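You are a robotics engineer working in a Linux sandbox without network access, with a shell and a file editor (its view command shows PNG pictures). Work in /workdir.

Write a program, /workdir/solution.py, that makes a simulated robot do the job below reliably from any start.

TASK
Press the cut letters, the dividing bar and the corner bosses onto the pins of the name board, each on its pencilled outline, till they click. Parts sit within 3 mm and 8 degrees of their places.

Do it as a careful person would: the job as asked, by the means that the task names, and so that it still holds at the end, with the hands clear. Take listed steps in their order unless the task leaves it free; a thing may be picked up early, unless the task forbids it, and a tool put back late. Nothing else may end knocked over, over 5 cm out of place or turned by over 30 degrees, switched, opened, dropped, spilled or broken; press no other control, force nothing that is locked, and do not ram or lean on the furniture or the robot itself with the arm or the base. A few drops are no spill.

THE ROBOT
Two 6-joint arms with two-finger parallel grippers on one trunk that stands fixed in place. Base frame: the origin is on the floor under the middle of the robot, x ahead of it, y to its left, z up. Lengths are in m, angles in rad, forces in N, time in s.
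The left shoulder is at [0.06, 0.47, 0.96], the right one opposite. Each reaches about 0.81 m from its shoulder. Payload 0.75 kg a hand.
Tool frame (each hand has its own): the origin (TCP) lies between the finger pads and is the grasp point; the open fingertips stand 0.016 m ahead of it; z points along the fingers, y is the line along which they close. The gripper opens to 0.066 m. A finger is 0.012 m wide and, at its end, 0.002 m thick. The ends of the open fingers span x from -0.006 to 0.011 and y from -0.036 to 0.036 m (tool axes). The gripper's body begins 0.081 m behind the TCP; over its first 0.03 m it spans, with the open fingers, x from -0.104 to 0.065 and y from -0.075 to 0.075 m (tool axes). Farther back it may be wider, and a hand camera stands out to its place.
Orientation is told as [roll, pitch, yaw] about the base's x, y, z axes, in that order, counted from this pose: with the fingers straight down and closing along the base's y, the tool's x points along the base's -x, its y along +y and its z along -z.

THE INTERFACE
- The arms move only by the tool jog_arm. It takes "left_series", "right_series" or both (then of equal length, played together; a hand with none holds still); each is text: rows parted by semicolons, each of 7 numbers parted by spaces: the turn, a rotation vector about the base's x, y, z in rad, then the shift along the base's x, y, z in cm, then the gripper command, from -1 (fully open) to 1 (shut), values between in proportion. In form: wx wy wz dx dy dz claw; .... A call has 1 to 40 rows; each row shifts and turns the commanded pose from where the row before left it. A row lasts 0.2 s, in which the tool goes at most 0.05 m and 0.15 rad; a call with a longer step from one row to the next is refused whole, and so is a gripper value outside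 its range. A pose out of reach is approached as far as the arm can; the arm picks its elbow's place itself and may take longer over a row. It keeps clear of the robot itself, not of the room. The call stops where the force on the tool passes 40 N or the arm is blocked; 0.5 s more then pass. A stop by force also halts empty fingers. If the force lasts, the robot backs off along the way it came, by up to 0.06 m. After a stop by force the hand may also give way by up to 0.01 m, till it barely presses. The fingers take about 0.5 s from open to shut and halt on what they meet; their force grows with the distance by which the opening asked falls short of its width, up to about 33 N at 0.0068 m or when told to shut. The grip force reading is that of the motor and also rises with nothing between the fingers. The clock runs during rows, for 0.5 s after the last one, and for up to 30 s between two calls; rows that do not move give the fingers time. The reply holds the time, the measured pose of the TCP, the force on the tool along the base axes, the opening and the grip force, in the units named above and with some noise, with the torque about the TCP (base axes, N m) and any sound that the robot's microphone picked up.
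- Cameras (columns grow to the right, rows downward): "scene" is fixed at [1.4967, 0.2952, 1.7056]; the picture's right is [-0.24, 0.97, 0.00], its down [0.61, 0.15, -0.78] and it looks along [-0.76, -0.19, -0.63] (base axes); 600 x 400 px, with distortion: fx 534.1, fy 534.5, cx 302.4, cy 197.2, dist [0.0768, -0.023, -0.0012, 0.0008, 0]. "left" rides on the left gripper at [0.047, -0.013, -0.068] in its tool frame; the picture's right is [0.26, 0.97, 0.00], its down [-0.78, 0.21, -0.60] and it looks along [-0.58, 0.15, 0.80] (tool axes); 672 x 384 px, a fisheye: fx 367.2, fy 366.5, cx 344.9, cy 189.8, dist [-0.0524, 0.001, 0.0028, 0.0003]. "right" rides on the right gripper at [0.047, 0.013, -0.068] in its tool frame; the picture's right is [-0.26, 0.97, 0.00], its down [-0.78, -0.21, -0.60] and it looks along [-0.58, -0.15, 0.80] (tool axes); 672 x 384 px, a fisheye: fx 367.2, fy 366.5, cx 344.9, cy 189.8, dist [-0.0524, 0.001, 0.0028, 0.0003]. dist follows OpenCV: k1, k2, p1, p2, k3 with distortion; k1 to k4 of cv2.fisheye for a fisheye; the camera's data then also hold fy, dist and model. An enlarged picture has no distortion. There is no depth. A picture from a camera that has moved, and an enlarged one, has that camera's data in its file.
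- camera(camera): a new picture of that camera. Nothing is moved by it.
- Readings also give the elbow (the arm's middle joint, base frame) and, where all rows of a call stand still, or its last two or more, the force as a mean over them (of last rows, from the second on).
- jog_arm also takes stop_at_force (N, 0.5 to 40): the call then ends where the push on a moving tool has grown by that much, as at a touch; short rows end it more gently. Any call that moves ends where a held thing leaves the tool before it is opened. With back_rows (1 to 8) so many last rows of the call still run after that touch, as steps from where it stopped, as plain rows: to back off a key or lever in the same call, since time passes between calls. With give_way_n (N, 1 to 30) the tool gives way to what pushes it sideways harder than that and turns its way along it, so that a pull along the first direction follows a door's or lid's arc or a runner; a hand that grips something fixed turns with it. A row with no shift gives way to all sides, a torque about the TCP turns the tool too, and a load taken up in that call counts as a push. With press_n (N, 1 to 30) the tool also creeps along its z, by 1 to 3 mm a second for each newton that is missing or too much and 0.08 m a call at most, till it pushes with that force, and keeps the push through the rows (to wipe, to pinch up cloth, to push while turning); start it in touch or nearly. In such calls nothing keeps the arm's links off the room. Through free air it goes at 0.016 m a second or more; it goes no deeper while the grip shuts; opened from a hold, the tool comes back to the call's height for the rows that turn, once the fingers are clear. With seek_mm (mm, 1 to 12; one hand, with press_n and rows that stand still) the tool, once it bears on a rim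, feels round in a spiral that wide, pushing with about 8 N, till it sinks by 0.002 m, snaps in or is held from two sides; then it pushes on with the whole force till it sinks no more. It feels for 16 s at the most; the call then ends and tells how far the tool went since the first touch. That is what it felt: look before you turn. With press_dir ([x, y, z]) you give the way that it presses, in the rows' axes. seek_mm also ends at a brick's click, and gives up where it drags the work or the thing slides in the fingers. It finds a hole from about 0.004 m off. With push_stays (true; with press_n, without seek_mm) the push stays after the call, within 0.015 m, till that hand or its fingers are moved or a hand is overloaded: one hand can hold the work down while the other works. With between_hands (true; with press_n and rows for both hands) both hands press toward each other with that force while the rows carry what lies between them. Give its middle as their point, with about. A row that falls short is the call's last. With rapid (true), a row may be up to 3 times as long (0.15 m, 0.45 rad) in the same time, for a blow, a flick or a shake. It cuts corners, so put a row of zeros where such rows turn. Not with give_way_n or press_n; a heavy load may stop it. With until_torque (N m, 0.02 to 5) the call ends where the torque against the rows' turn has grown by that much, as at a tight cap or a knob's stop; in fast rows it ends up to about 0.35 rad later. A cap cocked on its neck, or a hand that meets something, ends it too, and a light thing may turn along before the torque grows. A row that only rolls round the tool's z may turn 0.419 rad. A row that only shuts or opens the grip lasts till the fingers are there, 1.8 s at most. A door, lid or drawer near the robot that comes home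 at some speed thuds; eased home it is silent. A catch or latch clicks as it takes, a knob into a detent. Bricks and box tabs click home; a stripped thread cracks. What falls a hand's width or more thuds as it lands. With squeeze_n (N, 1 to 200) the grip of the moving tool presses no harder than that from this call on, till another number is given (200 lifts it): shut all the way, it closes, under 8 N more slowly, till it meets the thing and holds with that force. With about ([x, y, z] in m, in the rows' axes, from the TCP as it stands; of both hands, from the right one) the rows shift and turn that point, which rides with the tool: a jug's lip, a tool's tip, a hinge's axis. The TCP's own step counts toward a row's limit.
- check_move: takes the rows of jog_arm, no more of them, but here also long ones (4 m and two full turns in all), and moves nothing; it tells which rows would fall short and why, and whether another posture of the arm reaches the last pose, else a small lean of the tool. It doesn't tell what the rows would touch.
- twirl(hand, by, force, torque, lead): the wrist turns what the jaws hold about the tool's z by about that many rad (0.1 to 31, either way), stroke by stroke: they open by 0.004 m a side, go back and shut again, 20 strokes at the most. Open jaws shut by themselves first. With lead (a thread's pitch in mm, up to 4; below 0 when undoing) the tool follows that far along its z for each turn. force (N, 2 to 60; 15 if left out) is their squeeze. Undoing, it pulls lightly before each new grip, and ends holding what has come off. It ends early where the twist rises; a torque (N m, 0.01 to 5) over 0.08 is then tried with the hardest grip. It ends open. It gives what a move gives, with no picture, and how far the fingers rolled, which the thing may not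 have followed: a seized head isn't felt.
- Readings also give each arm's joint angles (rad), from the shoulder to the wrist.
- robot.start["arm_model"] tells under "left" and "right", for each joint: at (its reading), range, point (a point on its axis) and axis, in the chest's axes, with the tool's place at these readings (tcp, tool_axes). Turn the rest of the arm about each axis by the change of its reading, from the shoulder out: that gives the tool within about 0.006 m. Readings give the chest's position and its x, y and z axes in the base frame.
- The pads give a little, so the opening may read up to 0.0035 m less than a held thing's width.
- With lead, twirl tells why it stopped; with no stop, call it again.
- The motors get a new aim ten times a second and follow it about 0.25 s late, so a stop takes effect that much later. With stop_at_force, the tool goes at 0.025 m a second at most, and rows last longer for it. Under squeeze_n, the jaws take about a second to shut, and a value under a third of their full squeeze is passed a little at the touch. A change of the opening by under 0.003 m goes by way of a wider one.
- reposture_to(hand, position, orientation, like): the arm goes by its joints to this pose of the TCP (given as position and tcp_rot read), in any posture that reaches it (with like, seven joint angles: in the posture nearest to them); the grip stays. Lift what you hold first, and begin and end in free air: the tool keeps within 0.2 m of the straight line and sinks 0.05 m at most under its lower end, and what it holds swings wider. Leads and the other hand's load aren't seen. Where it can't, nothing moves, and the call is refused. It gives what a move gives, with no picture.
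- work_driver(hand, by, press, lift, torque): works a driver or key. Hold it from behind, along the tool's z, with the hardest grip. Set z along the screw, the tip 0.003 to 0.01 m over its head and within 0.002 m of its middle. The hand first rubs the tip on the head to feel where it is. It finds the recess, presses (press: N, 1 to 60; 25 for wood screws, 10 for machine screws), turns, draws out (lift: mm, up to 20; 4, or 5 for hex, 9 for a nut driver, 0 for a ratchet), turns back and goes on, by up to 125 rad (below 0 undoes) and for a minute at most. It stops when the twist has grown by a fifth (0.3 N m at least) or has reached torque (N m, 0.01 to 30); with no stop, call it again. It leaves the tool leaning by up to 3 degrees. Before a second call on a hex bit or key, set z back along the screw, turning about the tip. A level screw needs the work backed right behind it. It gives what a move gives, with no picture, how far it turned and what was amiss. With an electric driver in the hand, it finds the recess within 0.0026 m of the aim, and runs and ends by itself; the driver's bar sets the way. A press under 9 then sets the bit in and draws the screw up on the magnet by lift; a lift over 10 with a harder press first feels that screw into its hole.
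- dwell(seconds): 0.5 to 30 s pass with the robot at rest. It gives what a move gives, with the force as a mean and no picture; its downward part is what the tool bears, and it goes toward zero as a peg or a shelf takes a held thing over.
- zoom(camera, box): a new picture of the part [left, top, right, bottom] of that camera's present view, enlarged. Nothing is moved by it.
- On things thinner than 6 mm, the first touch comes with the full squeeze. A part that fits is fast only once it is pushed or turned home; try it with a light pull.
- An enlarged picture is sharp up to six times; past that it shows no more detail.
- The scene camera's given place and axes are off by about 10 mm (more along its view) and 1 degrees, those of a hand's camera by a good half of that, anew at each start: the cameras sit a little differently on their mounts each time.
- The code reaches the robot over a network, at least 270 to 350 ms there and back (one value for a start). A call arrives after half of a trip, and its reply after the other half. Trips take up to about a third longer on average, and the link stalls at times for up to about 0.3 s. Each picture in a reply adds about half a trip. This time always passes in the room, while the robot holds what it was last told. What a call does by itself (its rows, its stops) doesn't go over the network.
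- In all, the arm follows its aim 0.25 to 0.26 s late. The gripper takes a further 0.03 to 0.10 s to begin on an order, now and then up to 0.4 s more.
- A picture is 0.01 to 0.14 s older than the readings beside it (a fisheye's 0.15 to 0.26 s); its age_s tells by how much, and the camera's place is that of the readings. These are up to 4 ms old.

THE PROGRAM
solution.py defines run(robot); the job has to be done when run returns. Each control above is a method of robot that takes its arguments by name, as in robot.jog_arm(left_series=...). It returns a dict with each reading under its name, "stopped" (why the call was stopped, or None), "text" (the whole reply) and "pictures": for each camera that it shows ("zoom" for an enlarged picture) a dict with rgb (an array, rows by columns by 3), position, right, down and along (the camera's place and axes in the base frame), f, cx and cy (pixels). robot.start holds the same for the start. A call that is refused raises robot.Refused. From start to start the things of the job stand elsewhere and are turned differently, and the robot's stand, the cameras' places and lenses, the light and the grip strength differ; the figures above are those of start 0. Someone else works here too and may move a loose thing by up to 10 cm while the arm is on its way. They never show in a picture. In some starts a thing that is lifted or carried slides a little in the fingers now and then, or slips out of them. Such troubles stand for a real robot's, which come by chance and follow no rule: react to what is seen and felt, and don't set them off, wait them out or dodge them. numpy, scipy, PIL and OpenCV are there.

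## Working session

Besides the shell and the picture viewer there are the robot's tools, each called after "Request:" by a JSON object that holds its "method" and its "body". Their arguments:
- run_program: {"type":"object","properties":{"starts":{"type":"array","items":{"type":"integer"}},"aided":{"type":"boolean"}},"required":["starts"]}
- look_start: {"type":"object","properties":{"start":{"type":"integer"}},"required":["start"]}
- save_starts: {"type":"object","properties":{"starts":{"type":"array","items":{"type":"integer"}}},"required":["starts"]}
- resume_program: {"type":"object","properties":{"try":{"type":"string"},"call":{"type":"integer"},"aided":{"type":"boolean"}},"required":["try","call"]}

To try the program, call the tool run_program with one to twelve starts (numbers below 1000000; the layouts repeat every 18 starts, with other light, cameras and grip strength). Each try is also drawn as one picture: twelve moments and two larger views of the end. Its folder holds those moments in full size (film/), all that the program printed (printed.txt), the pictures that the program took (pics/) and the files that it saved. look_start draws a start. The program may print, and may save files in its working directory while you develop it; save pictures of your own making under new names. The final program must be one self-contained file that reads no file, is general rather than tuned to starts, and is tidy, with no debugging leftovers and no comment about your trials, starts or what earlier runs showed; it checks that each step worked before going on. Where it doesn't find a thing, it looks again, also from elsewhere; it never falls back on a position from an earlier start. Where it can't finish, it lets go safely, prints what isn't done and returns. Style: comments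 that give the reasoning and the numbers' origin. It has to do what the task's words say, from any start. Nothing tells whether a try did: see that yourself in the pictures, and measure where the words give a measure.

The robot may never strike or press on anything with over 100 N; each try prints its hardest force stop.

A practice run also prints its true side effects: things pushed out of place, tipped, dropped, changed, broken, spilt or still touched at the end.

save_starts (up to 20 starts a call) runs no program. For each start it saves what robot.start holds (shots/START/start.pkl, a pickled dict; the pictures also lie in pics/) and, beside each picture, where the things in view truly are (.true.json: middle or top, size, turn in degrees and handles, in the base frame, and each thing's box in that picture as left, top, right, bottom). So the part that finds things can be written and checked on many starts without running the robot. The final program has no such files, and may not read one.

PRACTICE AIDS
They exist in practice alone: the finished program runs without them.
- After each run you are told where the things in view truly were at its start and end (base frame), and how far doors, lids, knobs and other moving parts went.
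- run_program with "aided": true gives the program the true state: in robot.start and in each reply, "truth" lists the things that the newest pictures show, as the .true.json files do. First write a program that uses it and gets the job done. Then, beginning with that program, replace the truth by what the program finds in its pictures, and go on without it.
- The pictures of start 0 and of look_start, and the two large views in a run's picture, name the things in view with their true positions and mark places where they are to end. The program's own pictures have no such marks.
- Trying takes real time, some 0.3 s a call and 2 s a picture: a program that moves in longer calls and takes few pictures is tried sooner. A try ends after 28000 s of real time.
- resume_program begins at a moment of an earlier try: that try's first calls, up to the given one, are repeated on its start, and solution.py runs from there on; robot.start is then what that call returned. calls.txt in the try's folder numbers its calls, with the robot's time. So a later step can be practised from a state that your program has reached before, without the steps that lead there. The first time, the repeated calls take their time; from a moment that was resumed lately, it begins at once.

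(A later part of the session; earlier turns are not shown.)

```bash
cd /workdir && cat src/90_job.py src/70_planning.py
```

```text
# ---------------------------------------------------------------------------------------------
# The job.
# ---------------------------------------------------------------------------------------------

class Job:
    MOST_TROUBLES = 6       # with one shape, before it is given up

    def __init__(self, robot):
        self.robot, self.survey = robot, Survey()
        self.bench = Bench(self.survey, [Arm(robot, name) for name in SENSE])
        self.hands = {arm: Hand(arm, self.bench) for arm in self.bench.arms}
        self.scene_camera = camera_pose(robot.start['pictures']['scene'])
        self.slid = np.zeros(3)
        self.troubles = dict.fromkeys(SHAPES.values(), 0)

    def use(self, arm):
        """The hand of this arm, with the other one out of the way."""
        for other, hand in self.hands.items():
            if other is not arm:
                hand.park()
        return self.hands[arm]

    def missing(self):
        """The shapes of parts that are neither seated nor known to lie anywhere."""
        shapes = [shape for index, (shape, _) in enumerate(PLACES) if index not in self.bench.seated]
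        for part in self.bench.loose:
            shapes.remove(part.shape)
        return shapes

    # ---- Finding the board and the parts

    def scene(self, whole_bench):
        """A sharp scene picture with the arms out of the way, and the board's pose in that camera."""
        for hand in self.hands.values():
            hand.park()
        for _ in range(3):
            plain = self.robot.camera(camera='scene')['pictures']['scene']
            guesses = board_guesses(straighten(plain, plain['f'], *field_of(plain))[0], self.scene_camera)[:2]
            if whole_bench:
                guesses.insert(0, self.survey.board())
                spots = grid_points(20 * MM, self.survey.table()).reshape(-1, 3)
                reach = np.min([np.linalg.norm(spots - shoulder, axis=1) for shoulder in SHOULDER.values()], 0)
                spots = spots[(reach < 0.81) & (spots[:, 0] > 0.22)]
            elif guesses:
                spots = np.vstack([carry(guess, BOARD_EDGES[::20, :3] * 1.1) for guess in guesses])
            else:
                continue
            picture = sharp_scene(self.robot, plain, spots)
            seen = find_board(picture, self.scene_camera, guesses, list(self.bench.seated.values()))
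            if seen is not None:
                return picture, seen
        raise Trouble('the scene camera shows no board')

    def prepare(self):
        """Find the board, and bring both arms and the scene camera into agreement about it."""
        for arm in self.hands:
            arm.take_up_again()     # the first command isn't quite the pose that is read
            arm.travel(Arm.PARKED, arm.told[2, 3] - 30 * MM)
        for _ in range(3):
            _, before = self.scene(False)
            board = self.scene_camera @ before
            self.survey.state[Survey.BOARD] = *board[:3, 3], yaw_of(board)
            self.survey.loosen_board(15 * MM, 1.5 * DEG, 12 * MM)
            try:
                for arm in self.hands:
                    self.use(arm).calibrate()
                picture, seen = self.scene(True)
                if np.linalg.norm(change_between(before, seen)[3:5]) < 3 * MM:
                    self.scene_camera = self.survey.board() @ inverse(seen)
                    return self.take_stock(picture, seen)
            except Trouble as trouble:
                print(f'Looking for the board again: {trouble}.')
        raise Trouble('the board could not be measured')

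    def take_stock(self, picture, seen):
        """Find all parts that aren't seated, and what else stands about."""
        bench, board = self.bench, self.scene_camera @ seen
        if np.linalg.norm((board - self.survey.board())[:2, 3]) > 5 * MM or abs(
                wrap(yaw_of(board) - yaw_of(self.survey.board()))) > 1.5 * DEG:
            self.survey.move_board(board, 4 * MM, DEG)
        board = self.survey.board()
        bench.loose = []
        bench.loose = find_parts(picture, self.scene_camera, board, self.missing(), bench.seated_parts())
        parts = bench.loose + bench.seated_parts()
        paint(bench.table_top, [hull_of(np.vstack([board_outline(board)] + [part.outlines()[0] for part in parts]))], 1)
        bench.clutter = map_clutter(picture, self.scene_camera, board, parts, bench.table_top)

    def look_around(self):
        """Look for missing parts with the hands' cameras, from high over the bench."""
        for arm, bearing, radius in itertools.product(self.hands, (0.0, 0.6, -0.4), (0.4, 0.58)):
            if not self.missing():
                return
            hand, heading = self.use(arm), SENSE[arm.name] * bearing
            spot = SHOULDER[arm.name][:2] + radius * np.array([np.cos(heading), np.sin(heading)])
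            arm.set_opening(FULL_OPENING)
            hand.travel(hand.joints_for(frame(leaning(heading + 0.6, 30 * DEG), (*spot, self.survey.table() + 0.17))))
            self.bench.loose += find_parts(hand.look(), self.survey.camera(arm), self.survey.board(),
                                           self.missing(), self.bench.loose + self.bench.seated_parts())

    # ---- One part

    def on_its_pins(self, shape, pose):
        """The place, and its pose on the board, whose pins a part at this pose is over; else None."""
        for place, turn in itertools.product(self.bench.free_places(shape), shape.turns):
            home = PLACES[place][1] @ level(0, 0, 0, turn)
            off = change_between(self.survey.board() @ home, pose)
            if np.linalg.norm(off[3:5]) < 2.5 * MM and abs(off[2]) < 3 * DEG and off[5] < ENGAGED + MM:
                return place, home
        return None

    def seat(self, hand, leg):
        """Thread the held part on and press it home, then see that it lies right."""
        shape, clicks = leg.part.shape, hand.arm.clicks
        again = self.on_its_pins(shape, leg.start)
        place, home = again or (leg.place, leg.goal)
        if not again:
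            hand.carry_to(self.survey.board() @ home, 24 * MM)
            for _ in range(2):
                if hand.thread_on(home):
                    break
                hand.rise(14 * MM)
            else:
                raise Trouble(f'the {shape.name} did not go onto its pins')
        if hand.arm.clicks == clicks:
            hand.press()
        clicked = hand.arm.clicks > clicks
        if clicked:
            self.bench.loose.remove(leg.part)
            self.bench.seated[place] = Part(shape, home)
            self.draw_nearer(hand)
        hand.release()
        if clicked:
            del self.bench.seated[place]
            self.bench.loose.append(leg.part)
        leg.part.pose, goal = hand.inspect(shape, home)
        beside, heights = misfit(shape, goal, leg.part.pose)
        # One that had clicked before stays silent, so after a second full press its height decides.
        if beside > 2 * MM or heights.mean() > (3 if clicked else 1.2) * MM or not (clicked or again):
            raise Trouble(f'the {shape.name} lies {beside / MM:.1f} mm beside its pins and '
                          f'{heights.mean() / MM:.1f} mm high, {"after" if clicked else "with no"} click')
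        self.bench.loose.remove(leg.part)
        self.bench.seated[place] = Part(shape, home)

    def draw_nearer(self, hand):
        """Where far places are barely in reach, slide the board by the part that has just clicked."""
        shift = None if hand.part.shape is BOSS else self.bench.best_slide(self.slid, hand.tool()[:3, 3])
        if shift is not None:
            start = hand.tool()
            hand.arm.glide(hand.joints_for(shifted(start, shift - MM * UP)), 3 * MM)
            shift = (hand.tool() - start)[:3, 3] * (1, 1, 0)
            self.slid += shift
            self.survey.move_board(shifted(self.survey.board(), shift), 3 * MM, 2 * DEG)

    def carry_out(self, leg):
        hand = self.use(leg.arm)
        hand.take(leg)
        if leg.place is not None or self.on_its_pins(leg.part.shape, leg.start):
            return self.seat(hand, leg)
        goal = self.survey.board() @ leg.goal
        hand.carry_to(goal, 24 * MM)
        if over_board(self.survey.board(), goal[:3, 3]):
            goal = hand.measure(leg.goal)
        else:
            hand.see_held(hand.look(leg.part.shape is BAR))
        hand.lay_down(goal)

    def make_safe(self, hand, spot):
        """After trouble: put back what is still held, open the fingers and rise."""
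        try:
            if hand.part and hand.arm.opening > 4 * MM:
                hand.carry_to(spot, 24 * MM)
                hand.lay_down(spot)
        except Trouble as trouble:
            print(f'Letting go where it is: {trouble}.')
        hand.release()

    # ---- All parts

    def finish_kind(self, kind):
        """Seat all parts of one kind. After any trouble, things are found anew and planned anew."""
        def pending(shape):
            return shape.kind == kind and self.troubles[shape] < self.MOST_TROUBLES

        for _ in range(80):
            if not any(pending(shape) and self.bench.free_places(shape) for shape in self.troubles):
                return
            parts = [part for part in self.bench.loose if pending(part.shape)]
            leg = self.bench.next_leg(parts) if parts else None
            if leg and leg.cost < NO_GOOD:
                try:
                    self.carry_out(leg)
                    continue
                except Trouble as trouble:
                    print(f'Trying again: {trouble}.')
                    self.troubles[leg.part.shape] += 1
                    self.make_safe(self.hands[leg.arm], leg.start)
            else:
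                print('Looking again: a part is missing or out of reach.')
                for shape in self.troubles:
                    self.troubles[shape] += 3 * (pending(shape) and bool(self.bench.free_places(shape)))
            self.take_stock(*self.scene(True))
            if any(map(pending, self.missing())):
                self.look_around()

    def report(self):
        left = [shape.name for index, (shape, _) in enumerate(PLACES) if index not in self.bench.seated]
        print(f'Not pressed on: {", ".join(left)}.' if left else 'All 13 parts are pressed on.')


def run(robot):
    job = Job(robot)
    try:
        job.prepare()
        for kind in (RED, BLUE, BRASS):     # letters, bar, bosses: the order that the task names
            job.finish_kind(kind)
    except (Trouble, robot.Refused) as trouble:
        print(f'Giving up: {trouble}.')
    for hand in job.hands.values():
        try:
            if hand.part:
                hand.release()
            hand.park()
        except (Trouble, robot.Refused) as trouble:
            print(f'The {hand.arm.name} arm is not parked: {trouble}.')
    job.report()
# ---------------------------------------------------------------------------------------------
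# Planning. A part is held the same way from where it lies to where it goes. Where no grip suits
# both ends, or one arm can't reach both, it is laid down on the way and taken up anew.
# ---------------------------------------------------------------------------------------------

# Costs are in points: 1 is a slight drawback, and a plan above NO_GOOD isn't tried.
RELAY_COST, NEAR_COST, HIT_COST, NO_GOOD = 5.0, 3.0, 40.0, 150.0
ROOM_TO_TAKE, ROOM_TO_LEAVE = 12 * MM, 5 * MM       # how much wider than a part the fingers open


def posture_cost(joints, fine):
    """Near a straight elbow or wrist, the joints' jitter grows to more than a pin hole forgives."""
    _, shoulder, elbow, roll, pitch, twist = np.moveaxis(joints, -1, 0)
    cost = ((np.maximum((1.15 if fine else 0.85) - elbow, 0) / 0.17) ** 2
            + (np.maximum((0.7 if fine else 0.5) - pitch, 0) / 0.15) ** 2
            + np.maximum(np.abs(twist) - 2.6, 0) * 2)
    within = ((elbow > 0.5) & (elbow < 2.9) & (pitch > 0.3) & (pitch < 2.05) & (np.abs(roll) < 2.2)
              & (np.abs(twist) < 2.87) & (shoulder > -1.6))
    return np.where(within, cost, np.inf)


class Leg:
    """One carry: the part is gripped at start @ grip and let go at board @ goal @ grip.

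    `place` is the index in PLACES where the goal is one, and None at a stop on the way.
    """

    def __init__(self, cost, arm, part, index, start, goal, place):
        self.cost, self.arm, self.part = cost, arm, part
        self.start, self.goal, self.place = start, goal, place
        self.grip, self.width = GRIPS[part.shape].poses[index], GRIPS[part.shape].widths[index]


class Bench:
    """What lies where, and how a part can be brought to its place."""

    def __init__(self, survey, arms):
        self.survey, self.arms = survey, arms
        self.loose, self.seated = [], {}        # parts in the room; parts by their index in PLACES
        self.clutter = np.zeros(MAP_SIZE, np.float32)
        self.table_top = np.zeros(MAP_SIZE, np.float32)     # 1 between things seen lying on it

    def free_places(self, shape):
        return [index for index, place in enumerate(PLACES) if place[0] is shape and index not in self.seated]

    def seated_parts(self):
        return [Part(part.shape, self.survey.board() @ part.pose) for part in self.seated.values()]

    def heights(self, without=None):
        """The height of all things over the table, but for one part."""
        raster, board = self.clutter.copy(), self.survey.board()
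        paint(raster, [board_outline(board)], BOARD_THICKNESS)
        for pin in carry(board, PINS):
            paint(raster, [pin[:2] + ellipse(PIN_RADIUS, PIN_RADIUS, 8)], BOARD_THICKNESS + PIN_HEIGHT)
        for part in self.seated_parts() + self.loose:
            if part is not without:
                top = carry(part.pose, part.shape.corners)[:, 2].max() - self.survey.table()
                paint(raster, part.outlines()[:1], top)
        return raster

    def supports(self):
        """The height of what a part may be laid on: the table, the board and seated letters."""
        raster = self.table_top - 1
        paint(raster, [board_outline(self.survey.board())], BOARD_THICKNESS)
        for part in self.seated_parts():
            if part.shape.kind == RED:
                paint(raster, part.outlines(), BOARD_THICKNESS + PART_HEIGHT)
        return -widened(-raster, 2 * MM)

    def grip_costs(self, arm, shape, pose, layers, room, fine=False):
        """The cost of each grip on a part at this pose, and the turn of the part that gives it.

        Both come for either sign of the wrist roll, since a carry can't change that sign.
        """
        grips = GRIPS[shape]
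        tools = (pose @ frame(about(2, np.array(shape.turns))))[:, None] @ grips.poses
        joints = self.survey.joints_for(arm, tools)
        costs = posture_cost(joints, fine)
        possible = np.isfinite(costs)
        if layers and possible.any():
            fingers = hand_points(np.broadcast_to(grips.widths, costs.shape)[possible] + room)
            points = np.concatenate([carry_all(tools[possible], fingers),
                                     carry_all(tools[possible], BODY_POINTS) - 8 * MM * UP], 1)
            for layer, cost in zip(layers, (HIT_COST, NEAR_COST)):
                sunk = (lookup(layer, points) + self.survey.table() - points[..., 2]).max(1)
                costs[possible] += cost * ramp(sunk, -MM, 3 * MM)
        costs = np.array([np.where(sign * joints[..., 5] > 0, costs, np.inf) for sign in (-1, 1)])
        return costs.min(1), costs.argmin(1)

    def relay_spots(self, shape, heights):
        """Poses at which the part would lie level, firmly and clear of other things, and their costs."""
        spots = grid_points(15 * MM, 0.0)
        reach = [np.linalg.norm((spots - shoulder)[..., :2], axis=-1) for shoulder in SHOULDER.values()]
        sparse = (np.indices(spots.shape[:2]) % 3 == 0).all(0)
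        spots = spots[(lookup(self.table_top, spots) > 0)
                      & ((np.max(reach, 0) < 0.71) | sparse & (np.min(reach, 0) < 0.6))]
        yaws = np.arange(0, 2 * np.pi / len(shape.turns), min(10 * MM / shape.radius, 20 * DEG))
        poses = frame(about(2, yaws), spots[:, None]).reshape(-1, 4, 4)
        underside = np.r_[shape.outline[::4, :3], shape.holes]
        points = carry_all(poses, underside)
        under, nearby = (lookup(widened(heights, room), points).max(1) for room in (4 * MM, 10 * MM))
        borne = np.abs(lookup(self.supports(), points) - under[:, None]) < 0.5 * MM
        # It lies firmly if, whichever way it might tip, it is borne well beyond its middle.
        outwards = (underside - underside.mean(0))[:, :2] @ ellipse(1, 1, 12).T
        firm = np.all([(borne & (beyond > 0.4 * beyond.max())).any(1) for beyond in outwards.T], 0)
        on_letters = under > BOARD_THICKNESS + MM       # where a letter is hard to make out
        costs = (under > 0) + (nearby > under + MM) + on_letters * (15 if shape.kind == RED else 2)
        return shifted(poses, np.outer(self.survey.table() + under, UP))[firm], costs[firm]

    def plan(self, part, with_relays):
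        """The first leg of the cheapest way to a place of this part, and how soon it should go.

        Where both arms reach is mostly on the board, so parts that change hands go while it is empty.
        """
        shape, flaws, heights = part.shape, GRIPS[part.shape].flaws, self.heights(part)
        layers = [widened(heights, MM), widened(heights, 4 * MM)]
        places, board = self.free_places(shape), self.survey.board()
        spots, spot_costs = self.relay_spots(shape, heights) if with_relays else ([], [])

        def tables(poses, room, fine=False):
            """Costs and turns, each by pose, arm, sign and grip."""
            both = np.array([[self.grip_costs(arm, shape, pose, layers, room, fine) for arm in self.arms]
                             for pose in poses], np.float32)
            return both[:, :, 0], both[:, :, 1]

        taking, taking_turns = tables([part.pose], ROOM_TO_TAKE)
        ending, turns = tables([board @ PLACES[place][1] for place in places], ROOM_TO_LEAVE, True)
        ending = onward = ending + flaws
        if len(spots):
            passing, passing_turns = tables(spots, ROOM_TO_TAKE)
            turns = np.concatenate([turns, passing_turns])
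            for _ in range(2):      # each round allows one more stop on the way
                rest = (passing + onward.min(0)).min((1, 2, 3)) + spot_costs + RELAY_COST
                onward = np.concatenate([ending, passing + rest[:, None, None, None] + flaws / 2])
        total = taking + onward
        goal, arm, sign, index = best = np.unravel_index(total.argmin(), total.shape)
        start, end = (level(0, 0, 0, shape.turns[int(turn)])
                      for turn in (taking_turns[0, arm, sign, index], turns[best]))
        place = places[goal] if goal < len(places) else None
        end = (inverse(board) @ spots[goal - len(places)] if place is None else PLACES[place][1]) @ end
        one_arm = (taking.min((0, 2, 3)) + ending.min((0, 2, 3))).min()
        changes_hands = one_arm > taking.min() + ending.min() + RELAY_COST
        rank = (not over_board(board, part.pose[:3, 3]), not changes_hands, ending.min() + min(total[best], 3))
        return Leg(total[best], self.arms[arm], part, index, part.pose @ start, end, place), rank

    def next_leg(self, parts):
        legs = []
        for leg, _ in sorted((self.plan(part, False) for part in parts), key=lambda plan: plan[1]):
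            legs.append(leg if leg.cost < RELAY_COST else self.plan(leg.part, True)[0])
            if legs[-1].cost < HIT_COST:
                break
        return min(legs, key=lambda leg: leg.cost)

    def reach_cost(self, board):
        """How awkward the postures at the places still to be filled are, with the board like this."""
        return sum(min(NO_GOOD / 4, *((self.grip_costs(arm, shape, board @ home, None, 0, True)[0]
                                       + GRIPS[shape].flaws).min() for arm in self.arms))
                   for index, (shape, home) in enumerate(PLACES) if index not in self.seated)

    def best_slide(self, slid, handle):
        """A shift of the board that brings its far places within easy reach, or None.

        With what it has been slid already, it stays within 36 mm of where it lay, and no more
        than 25 mm of that is towards the table's edge. The line of the pull at the handle must
        pass near the board's middle, or it would turn.
        """
        board, others = self.survey.board(), self.clutter.copy()
        for part in self.loose:
            paint(others, [hull_of(carry(part.pose, part.shape.corners))], 1)
        others, rim = widened(others, 8 * MM), trace([BOARD_CORNERS], 5 * MM)[:, :3]
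        best, least = None, self.reach_cost(board) - 2
        for x, y in ((-25, 0), (-25, 26), (-25, -26), (-15, 32), (-15, -32), (-25, 13), (-25, -13)):
            shift = np.array([x, y, 0]) * MM - slid
            blocked = any(lookup(others, carry(shifted(board, share * shift), rim)).any() for share in (0.5, 1))
            if least > 0 and not blocked and abs(np.cross(handle - board[:3, 3], unit(shift))[2]) < 60 * MM:
                cost = self.reach_cost(shifted(board, shift))
                if cost < least:
                    best, least = shift, cost
        return best
```

```bash
cd /workdir && cat src/60_grips.py src/50_survey.py src/33_map.py dev/x_debug.py; ls dev
```

```text
# ---------------------------------------------------------------------------------------------
# Where a part can be pinched.
# ---------------------------------------------------------------------------------------------

PINCH = np.array([1.1, 0, 13.5]) * MM       # the middle of the fingertips, in the tool frame


def find_pinches(shape):
    """Rows of x, y, heading, width and flaw; the fingers close across the heading.

    A pinch is good where the two fingertips meet the walls squarely and opposite each other, so
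    that closing doesn't turn the part, and near the middle, so that pressing doesn't tip it.
    """
    if shape is BAR:    # anywhere between its holes, though the far one gets harder to aim
        return np.array([(x * MM, 0, 0, 12 * MM, (x / 35) ** 2) for x in (-50, -25, 0, 25, 50)])
    points, tangents = shape.outline[:, :2], shape.outline[:, 3:5]
    middle, rows = shape.holes[:, :2].mean(0), []
    for heading in np.arange(0, 360 / len(shape.turns), 5) * DEG:
        axes = about(2, heading)[:2, :2]
        along, across = (points @ axes).T
        best = None
        for offset in middle @ axes[:, 0] + np.arange(-16, 17) * MM:
            strip = np.flatnonzero(np.abs(along - offset) < 4 * MM)
            swept = (along > offset - 14 * MM) & (along < offset + 7 * MM)
            if len(strip) < 4:
                continue
            ends = strip[[across[strip].argmin(), across[strip].argmax()]]
            width = np.diff(across[ends])[0]
            skew = np.abs(tangents[ends] @ axes[:, 1]).max()
            # The finger above the tip stands back by 0.1 mm a mm; more of the part must not stick out.
            beyond = (np.abs(across - across[ends].mean()) - width / 2
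                      - 0.1 * np.maximum(offset - along - 4 * MM, 0))[swept].max()
            flats = [along[strip][np.abs(across[strip] - across[end]) < 0.1 * MM] for end in ends]
            apart = max(flats[0].min() - flats[1].max(), flats[1].min() - flats[0].max(), 0)
            off_middle = abs(offset - middle @ axes[:, 0])
            flaw = (skew / 0.25) ** 2 + (apart / width / 0.12) ** 2 + (off_middle / (12 * MM)) ** 2 \
                + (max(beyond, 0) / (0.5 * MM)) ** 2
            if 10 * MM < width < 54 * MM and flaw < 3 and (best is None or flaw < best[-1]):
                best = (*(axes @ (offset, across[ends].mean())), heading, width, flaw)
        if best:
            rows.append(best)
    return np.array(rows)


def grip_pose(pinch, lean):
    """The tool's pose in the part's frame. At 7.5 mm the fingertips stay 2 to 4 mm off the ground."""
    rotation = leaning(pinch[2], lean)
    return frame(rotation, np.r_[pinch[:2], 7.5 * MM] - rotation @ PINCH)


class Grips:
    """All the ways to hold a shape. The hand leans to reach farther; at 44 degrees its bracket
    would come down to the height of the fingers."""
    LEANS = np.array([10, 17, 24, 30, 35, 39]) * DEG

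    def __init__(self, shape):
        rows = list(itertools.product(find_pinches(shape), self.LEANS))
        self.poses = np.array([grip_pose(*row) for row in rows])
        self.widths = np.array([pinch[3] for pinch, _ in rows])
        self.flaws = np.array([pinch[4] + abs(lean - 28 * DEG) / (30 * DEG) for pinch, lean in rows])


GRIPS = {shape: Grips(shape) for shape in SHAPES.values()}

# Points all over a finger's lower end, and along the underside of the hand's body.
FINGER_POINTS = np.array([(1 - u) * ((1 - v) * ends[0] + v * ends[1]) + u * ((1 - v) * ends[2] + v * ends[3])
                          for length in np.array([0, 5, 10, 16, 24]) * MM
                          for ends in [FINGER_TIP + FINGER_TAPER * length]
                          for u in np.linspace(0, 1, 4) for v in (0, 1)])
BODY_POINTS = np.array([(x, y * half, z) for x, half, z in ((-104, 40, -102), (-70, 57, -92), (-35, 75, -81))
                        for y in np.linspace(-1, 1, 7)]) * MM


def hand_points(openings):
    """For each opening, points of the fingers in the tool frame."""
    one = FINGER_POINTS + np.multiply.outer(openings, (0, 0.5, 0))[..., None, :]
    return np.concatenate([one, one * (1, -1, 1)], -2)


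# ---------------------------------------------------------------------------------------------
# Calibration. The joints read a few degrees wrong and the cameras sit a little off, but these
# errors stay the same for a whole start, so every view of the board refines them.
# ---------------------------------------------------------------------------------------------

# A finger's corners (mm) in the tool frame, y counted outwards from the pad; from its silhouette.
FINGER_TIP = np.array([(x, y, 16) for x in (-3.9, 6.1) for y in (0.1, 1.7)]) * MM
FINGER_TAPER = (np.array([(x, y, -14) for x in (-14.4, 12.0) for y in (3.0, 15.1)]) * MM
                - FINGER_TIP) / (30 * MM)


def finger_corners(opening, side, length):
    corners = np.vstack([FINGER_TIP, FINGER_TIP + FINGER_TAPER * length])
    return (corners + (0, opening / 2, 0)) * (1, side, 1)


def finger_edges(opening, eye):
    edges = np.vstack([silhouette(finger_corners(opening, side, 30 * MM), eye, FINGER)
                       for side in (-1, 1)])
    return edges[edges[:, 2] > -12 * MM]


class Survey:
    """A Kalman filter over each arm's joint offsets, camera mount and base, and the board's place."""
    JOINTS = {'left': slice(0, 6), 'right': slice(18, 24)}
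    MOUNTS = {'left': slice(6, 12), 'right': slice(24, 30)}
    BASES = {'left': slice(12, 18), 'right': slice(30, 36)}
    BOARD = slice(36, 40)       # x, y, z and yaw

    def __init__(self):
        # The hand lies 2 to 6 degrees and some millimetres from where it is read.
        joints = [0.025, 0.01, 0.01, 0.05, 0.04, 0.05]
        mount = [0.6 * DEG] * 3 + [4 * MM] * 3
        base = [0.005, 0.005, 0.001, 6 * MM, 6 * MM, 3 * MM]
        self.state = np.zeros(40)
        self.cov = np.diag(np.array((joints + mount + base) * 2 + [0] * 4) ** 2)

    def board(self, state=None):
        return level(*(self.state if state is None else state)[self.BOARD])

    def table(self, state=None):
        return self.board(state)[2, 3] - BOARD_THICKNESS

    def loosen_board(self, shift, turn, height=0.0):
        """The board lies loose: allow for its having been moved by about this much."""
        self.cov[self.BOARD, self.BOARD] += np.diag([shift, shift, height, turn]) ** 2

    def move_board(self, pose, shift, turn):
        """The board has been slid to this pose, give or take the shift and turn."""
        self.state[self.BOARD] = *pose[:2, 3], self.board()[2, 3], yaw_of(pose)
        self.loosen_board(shift, turn)

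    def mount(self, arm, state=None):
        return arm.mount @ nudge((self.state if state is None else state)[self.MOUNTS[arm.name]])

    def base(self, arm, state=None):
        shoulder = frame(position=SHOULDER[arm.name])
        change = (self.state if state is None else state)[self.BASES[arm.name]]
        return shoulder @ nudge(change) @ inverse(shoulder)

    def tool(self, arm, state=None, joints=None):
        """Where the tool truly is when the joints read like this (or as they do now)."""
        offsets = (self.state if state is None else state)[self.JOINTS[arm.name]]
        return self.base(arm, state) @ forward(arm.name, (arm.joints if joints is None else joints) + offsets)

    def joints_for(self, arm, pose):
        return backward(arm.name, inverse(self.base(arm)) @ pose) - self.state[self.JOINTS[arm.name]]

    def camera(self, arm, state=None):
        return self.tool(arm, state) @ self.mount(arm, state)

    def slope(self, view):
        pose = view(self.state)
        return pose, np.column_stack([change_between(pose, view(self.state + step)) / 1e-5
                                      for step in np.eye(len(self.state)) * 1e-5])

    def expect(self, view, noise):
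        """Pose and covariance of view(state), a thing's pose in a camera with this noise."""
        pose, slope = self.slope(view)
        into_thing = adjoint(inverse(pose))
        return pose, slope @ self.cov @ slope.T + into_thing @ noise @ into_thing.T

    def learn(self, view, prior, result):
        """Take in a fit that was made with the prior from expect, or with a wider one."""
        _, slope = self.slope(view)
        gain = self.cov @ slope.T @ np.linalg.inv(prior)
        state = self.state
        for _ in range(3):
            state = self.state + gain @ (change_between(view(state), result.pose)
                                         + slope @ (state - self.state))
        self.state, self.cov = state, self.cov - gain @ (prior - result.cov) @ gain.T


# ---------------------------------------------------------------------------------------------
# Maps of the bench: rasters over all that the arms can reach, rows along x and columns along y.
# ---------------------------------------------------------------------------------------------

BENCH_LOW, BENCH_HIGH = np.array([0.15, -0.75]), np.array([0.9, 0.85])
MAP_SIZE = tuple(np.int32(np.round((BENCH_HIGH - BENCH_LOW) / MM)))     # one cell is a millimetre


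def grid_points(cell, height):
    x, y = np.meshgrid(*(np.arange(a, b - cell / 2, cell) for a, b in zip(BENCH_LOW, BENCH_HIGH)),
                       indexing='ij')
    return np.dstack([x, y, np.full(x.shape, height)])


def lookup(raster, points):
    cell = np.int32((points[..., :2] - BENCH_LOW) / MM + 0.5)
    return raster[np.clip(cell[..., 0], 0, MAP_SIZE[0] - 1), np.clip(cell[..., 1], 0, MAP_SIZE[1] - 1)]


def paint(raster, loops, value):
    cv2.fillPoly(raster, [np.int32((loop[:, :2] - BENCH_LOW)[:, ::-1] / MM * 16) for loop in loops],
                 float(value), shift=4)


def widened(raster, radius):
    return cv2.dilate(raster, cv2.getStructuringElement(cv2.MORPH_ELLIPSE, (2 * round(radius / MM) + 1,) * 2))


def board_outline(board):
    return carry(board, np.c_[BOARD_CORNERS, np.zeros(4)])


def hull_of(points):
    return points[cv2.convexHull(np.float32(points[:, :2]), returnPoints=False)[:, 0]]


def map_clutter(picture, camera, board, parts, table_top):
    """How high other things stand over the table at the most.

    What hasn't the colour of the known table top is some thing. It can't reach higher than where
    its column still falls inside that patch of the picture. Patches on the robot's side are floor.
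    """
    table, cell = board[2, 3] - BOARD_THICKNESS, 4 * MM
    picture.cover(carry(inverse(camera), np.vstack([board_outline(board) - depth * UP
                                                    for depth in (-PIN_HEIGHT, BOARD_THICKNESS)])))
    for part in parts:
        picture.cover(carry(inverse(camera) @ part.pose, part.shape.corners))
    picture.blind = cv2.dilate(picture.blind, np.ones((9, 9), np.uint8))
    rgb = cv2.GaussianBlur(picture.rgb, (0, 0), 1.5)
    points = grid_points(cell, table)

    def sample(values, height):
        pixels = picture.project(carry(inverse(camera), points + height * UP))
        return cv2.remap(np.float32(values), np.float32(pixels), None, cv2.INTER_NEAREST)

    known = (lookup(table_top, points) > 0) & (sample(picture.blind == 0, 0) > 0)
    foreign = np.zeros(picture.blind.shape, bool)
    for measure in (redness, brassiness):       # each varies by about 0.04 over the table
        foreign |= np.abs(measure(rgb) - np.median(sample(measure(rgb), 0)[known])) > 0.09
    foreign = cv2.morphologyEx(np.uint8(foreign & (picture.blind == 0)), cv2.MORPH_CLOSE,
                               np.ones((13, 13), np.uint8))
    standing = sample(foreign, 0) > 0
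    labels, _ = ndimage.label(standing)
    near_side = points[..., 0] < points[known][:, 0].min()
    standing = ndimage.binary_opening(standing & ~np.isin(labels, labels[near_side]))
    heights = np.zeros(standing.shape, np.float32)
    for height in np.arange(1, 21) * 6 * MM:
        heights[standing] = height
        standing &= sample(foreign, height) > 0
    return cv2.resize(heights, MAP_SIZE[::-1], interpolation=cv2.INTER_NEAREST)




# ======== dev tracing (not part of the final program) ========
import pickle, time, functools, traceback
np.set_printoptions(suppress=True, linewidth=220, precision=2)
LOG = []; TF = open('trace.txt', 'w'); DEPTH = [0]; T0 = time.time(); SIM = [0]
def c6(c): return np.r_[c[:3] / DEG, c[3:] / MM]
def tr(*a):
    print('%5.0f' % SIM[0], ' ' * DEPTH[0], *a, file=TF, flush=True)
def hook(owner, name, after=None, before=None, quiet=False):
    f = getattr(owner, name) if not isinstance(owner, dict) else owner[name]
    @functools.wraps(f)
    def g(*a, **k):
        if not quiet: tr(name, before(*a, **k) if before else ''); DEPTH[0] += 1
        try:
            r = f(*a, **k)
        except Trouble as e:
            if not quiet: tr('!!', name, e)
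            raise
        finally:
            if not quiet: DEPTH[0] -= 1
        if after: after(r, *a, **k)
        return r
    if isinstance(owner, dict): owner[name] = g
    else: setattr(owner, name, g)
def _read(r, a, reply):
    SIM[0] = reply.get('time', SIM[0])
    if reply.get('heard') or reply.get('stopped'): tr('  HEARD', reply.get('heard'), 'STOP', reply.get('stopped'))
hook(Arm, 'read', _read, quiet=True)
def _look(p, h, *a, **k):
    LOG.append(dict(tag='%d' % SIM[0], arm=h.arm.name, jpg=cv2.imencode('.jpg', np.uint8(p.rgb), [1, 97, cv2.IMWRITE_JPEG_SAMPLING_FACTOR, 0x111111])[1], f=p.f, centre=p.centre, told=p.told,
                    joints=h.arm.joints, opening=h.arm.opening, state=h.survey.state.copy(), mount=h.survey.mount(h.arm), camera=h.survey.camera(h.arm), held=h.held, fits=[],
                    seated=[(q.shape.name, q.pose) for q in h.bench.seated.values()]))
    p.log = LOG[-1]; tr('  pic', len(LOG) - 1)
hook(Hand, 'look', _look, quiet=True)
_fit0, _search0, INSEARCH = fit, search, [0]
def _note(what, p, model, guess, r):
    if hasattr(p, 'log') and not INSEARCH[0]:
        e = model(r.pose); p.log['fits'].append((np.float32(e[::2]), r.pose))
        tr('   %s %s %.2f %d' % (what, sorted(set(np.int32(e[:, 6]).tolist())), r.share, r.found), c6(change_between(guess, r.pose)))
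def fit(p, model, guess, *a, **k):
    r = _fit0(p, model, guess, *a, **k); _note('fit', p, model, guess, r); return r
def search(p, model, guess, *a, **k):
    INSEARCH[0] += 1
    r = _search0(p, model, guess, *a, **k); INSEARCH[0] -= 1; _note('search', p, model, guess, r); return r
def _creep(r, h, goal, drop):
    tr('  c', c6(change_between(goal, h.tool() @ h.held)), 'drop %.1f' % (drop / MM), 'lag', np.round((h.arm.joints - h.arm.aim) * 1e3, 1), 'F', h.arm.force)
hook(Hand, 'creep', _creep, quiet=True)
hook(Hand, 'measure', lambda g, h, home: tr('  REL', c6(change_between(g, h.tool() @ h.held)), 'q', h.arm.joints), quiet=True)
hook(Hand, 'settle_at', lambda r, h, pose, n: tr('  settled', n, r * 1e3, 'sag', np.round(h.arm.sag * 1e3), 'F', h.arm.force), quiet=True)
hook(Hand, 'inspect', lambda r, h, *a: tr('  FINAL', c6(change_between(r[1], r[0]))))
hook(Hand, 'take', lambda r, h, leg: tr('  opening %.1f of %.1f' % (h.arm.opening / MM, leg.width / MM), 'held-grip', c6(change_between(inverse(leg.grip), h.held))))
hook(Hand, 'thread_on', lambda r, h, home: tr('  threaded', r))
hook(Hand, 'calibrate', lambda r, h: tr('  state', h.survey.state[h.survey.JOINTS[h.arm.name].start:][:18] * 1e3, h.survey.state[36:]))
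for n in ('carry_to', 'lay_down', 'release', 'line_up'): hook(Hand, n)
_press0 = Hand.press
def _press(h):
    play = h.arm.play; z0 = (h.tool() @ h.held)
    def p(*a, **k):
        play(*a, **k); tr('  p', c6(change_between(z0, h.tool() @ h.held)), 'F', h.arm.force, 'op %.1f' % (h.arm.opening / MM))
    h.arm.play = p
    try: return _press0(h)
    finally: del h.arm.play
Hand.press = _press
hook(Job, 'carry_out', before=lambda j, l: '===== %s %s cost %.1f place %s from %s to %s lean %.0f real %.0f' % (l.arm.name, l.part.shape.name, l.cost, l.place, l.start[:3, 3] * 1e3, l.goal[:3, 3] * 1e3, 180 - tilt_of(l.grip) / DEG, time.time() - T0))
def _stock(r, j, p, seen):
    tr('  stock', [(q.shape.name, *np.round(q.pose[:3, 3] * 1e3).astype(int).tolist(), int(yaw_of(q.pose) / DEG)) for q in j.bench.loose], 'missing', [s.name for s in j.missing()], 'board', j.survey.state[36:] * 1e3)
    LOG.append(dict(tag='scene%d' % SIM[0], jpg=cv2.imencode('.jpg', np.uint8(np.clip(p.rgb, 0, 255)), [1, 95])[1], f=p.f, centre=p.centre, told=p.told, camera=j.scene_camera, board=j.survey.board(),
                    seated=[(q.shape.name, q.pose) for q in j.bench.seated.values()],
                    fits=[(np.float32(q.shape.model(inverse(j.scene_camera) @ q.pose)[::3]), inverse(j.scene_camera) @ q.pose) for q in j.bench.loose]))
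    tr('  pic', len(LOG) - 1)
hook(Job, 'take_stock', _stock)
hook(Job, 'draw_nearer', lambda r, j, h: tr('  slid', j.slid * 1e3), quiet=True)
for n in ('make_safe', 'look_around', 'scene'): hook(Job, n)
_run0 = run
def run(robot):
    try: _run0(robot)
    finally:
        pickle.dump(LOG, open('D.pkl', 'wb')); print('sim %.0f real %.0f' % (SIM[0], time.time() - T0))
T6.pkl
TR.pkl
b1.py
b2.py
b3.py
b4.py
bf.pkl
build.py
c1.py
e1.py
e2.py
e3.py
e4.py
fing.pkl
gen_drawing.py
kin.py
letters.txt
lint.py
m1.py
m2.py
m3.py
m4.py
mb.py
model1.pkl
out.sh
p1.py
p2.py
p3.py
p5.py
pins.pkl
r1.py
s1.py
s2.py
s3.py
s4.py
show.py
sol.py
t1.py
t2.py
t3.py
t4.py
t5.py
t6.py
t7.py
tex.npy
views.pkl
vz.py
x1.py
x2.py
x3.py
x4.py
x5.py
x6.py
x_base.py
x_debug.py
```

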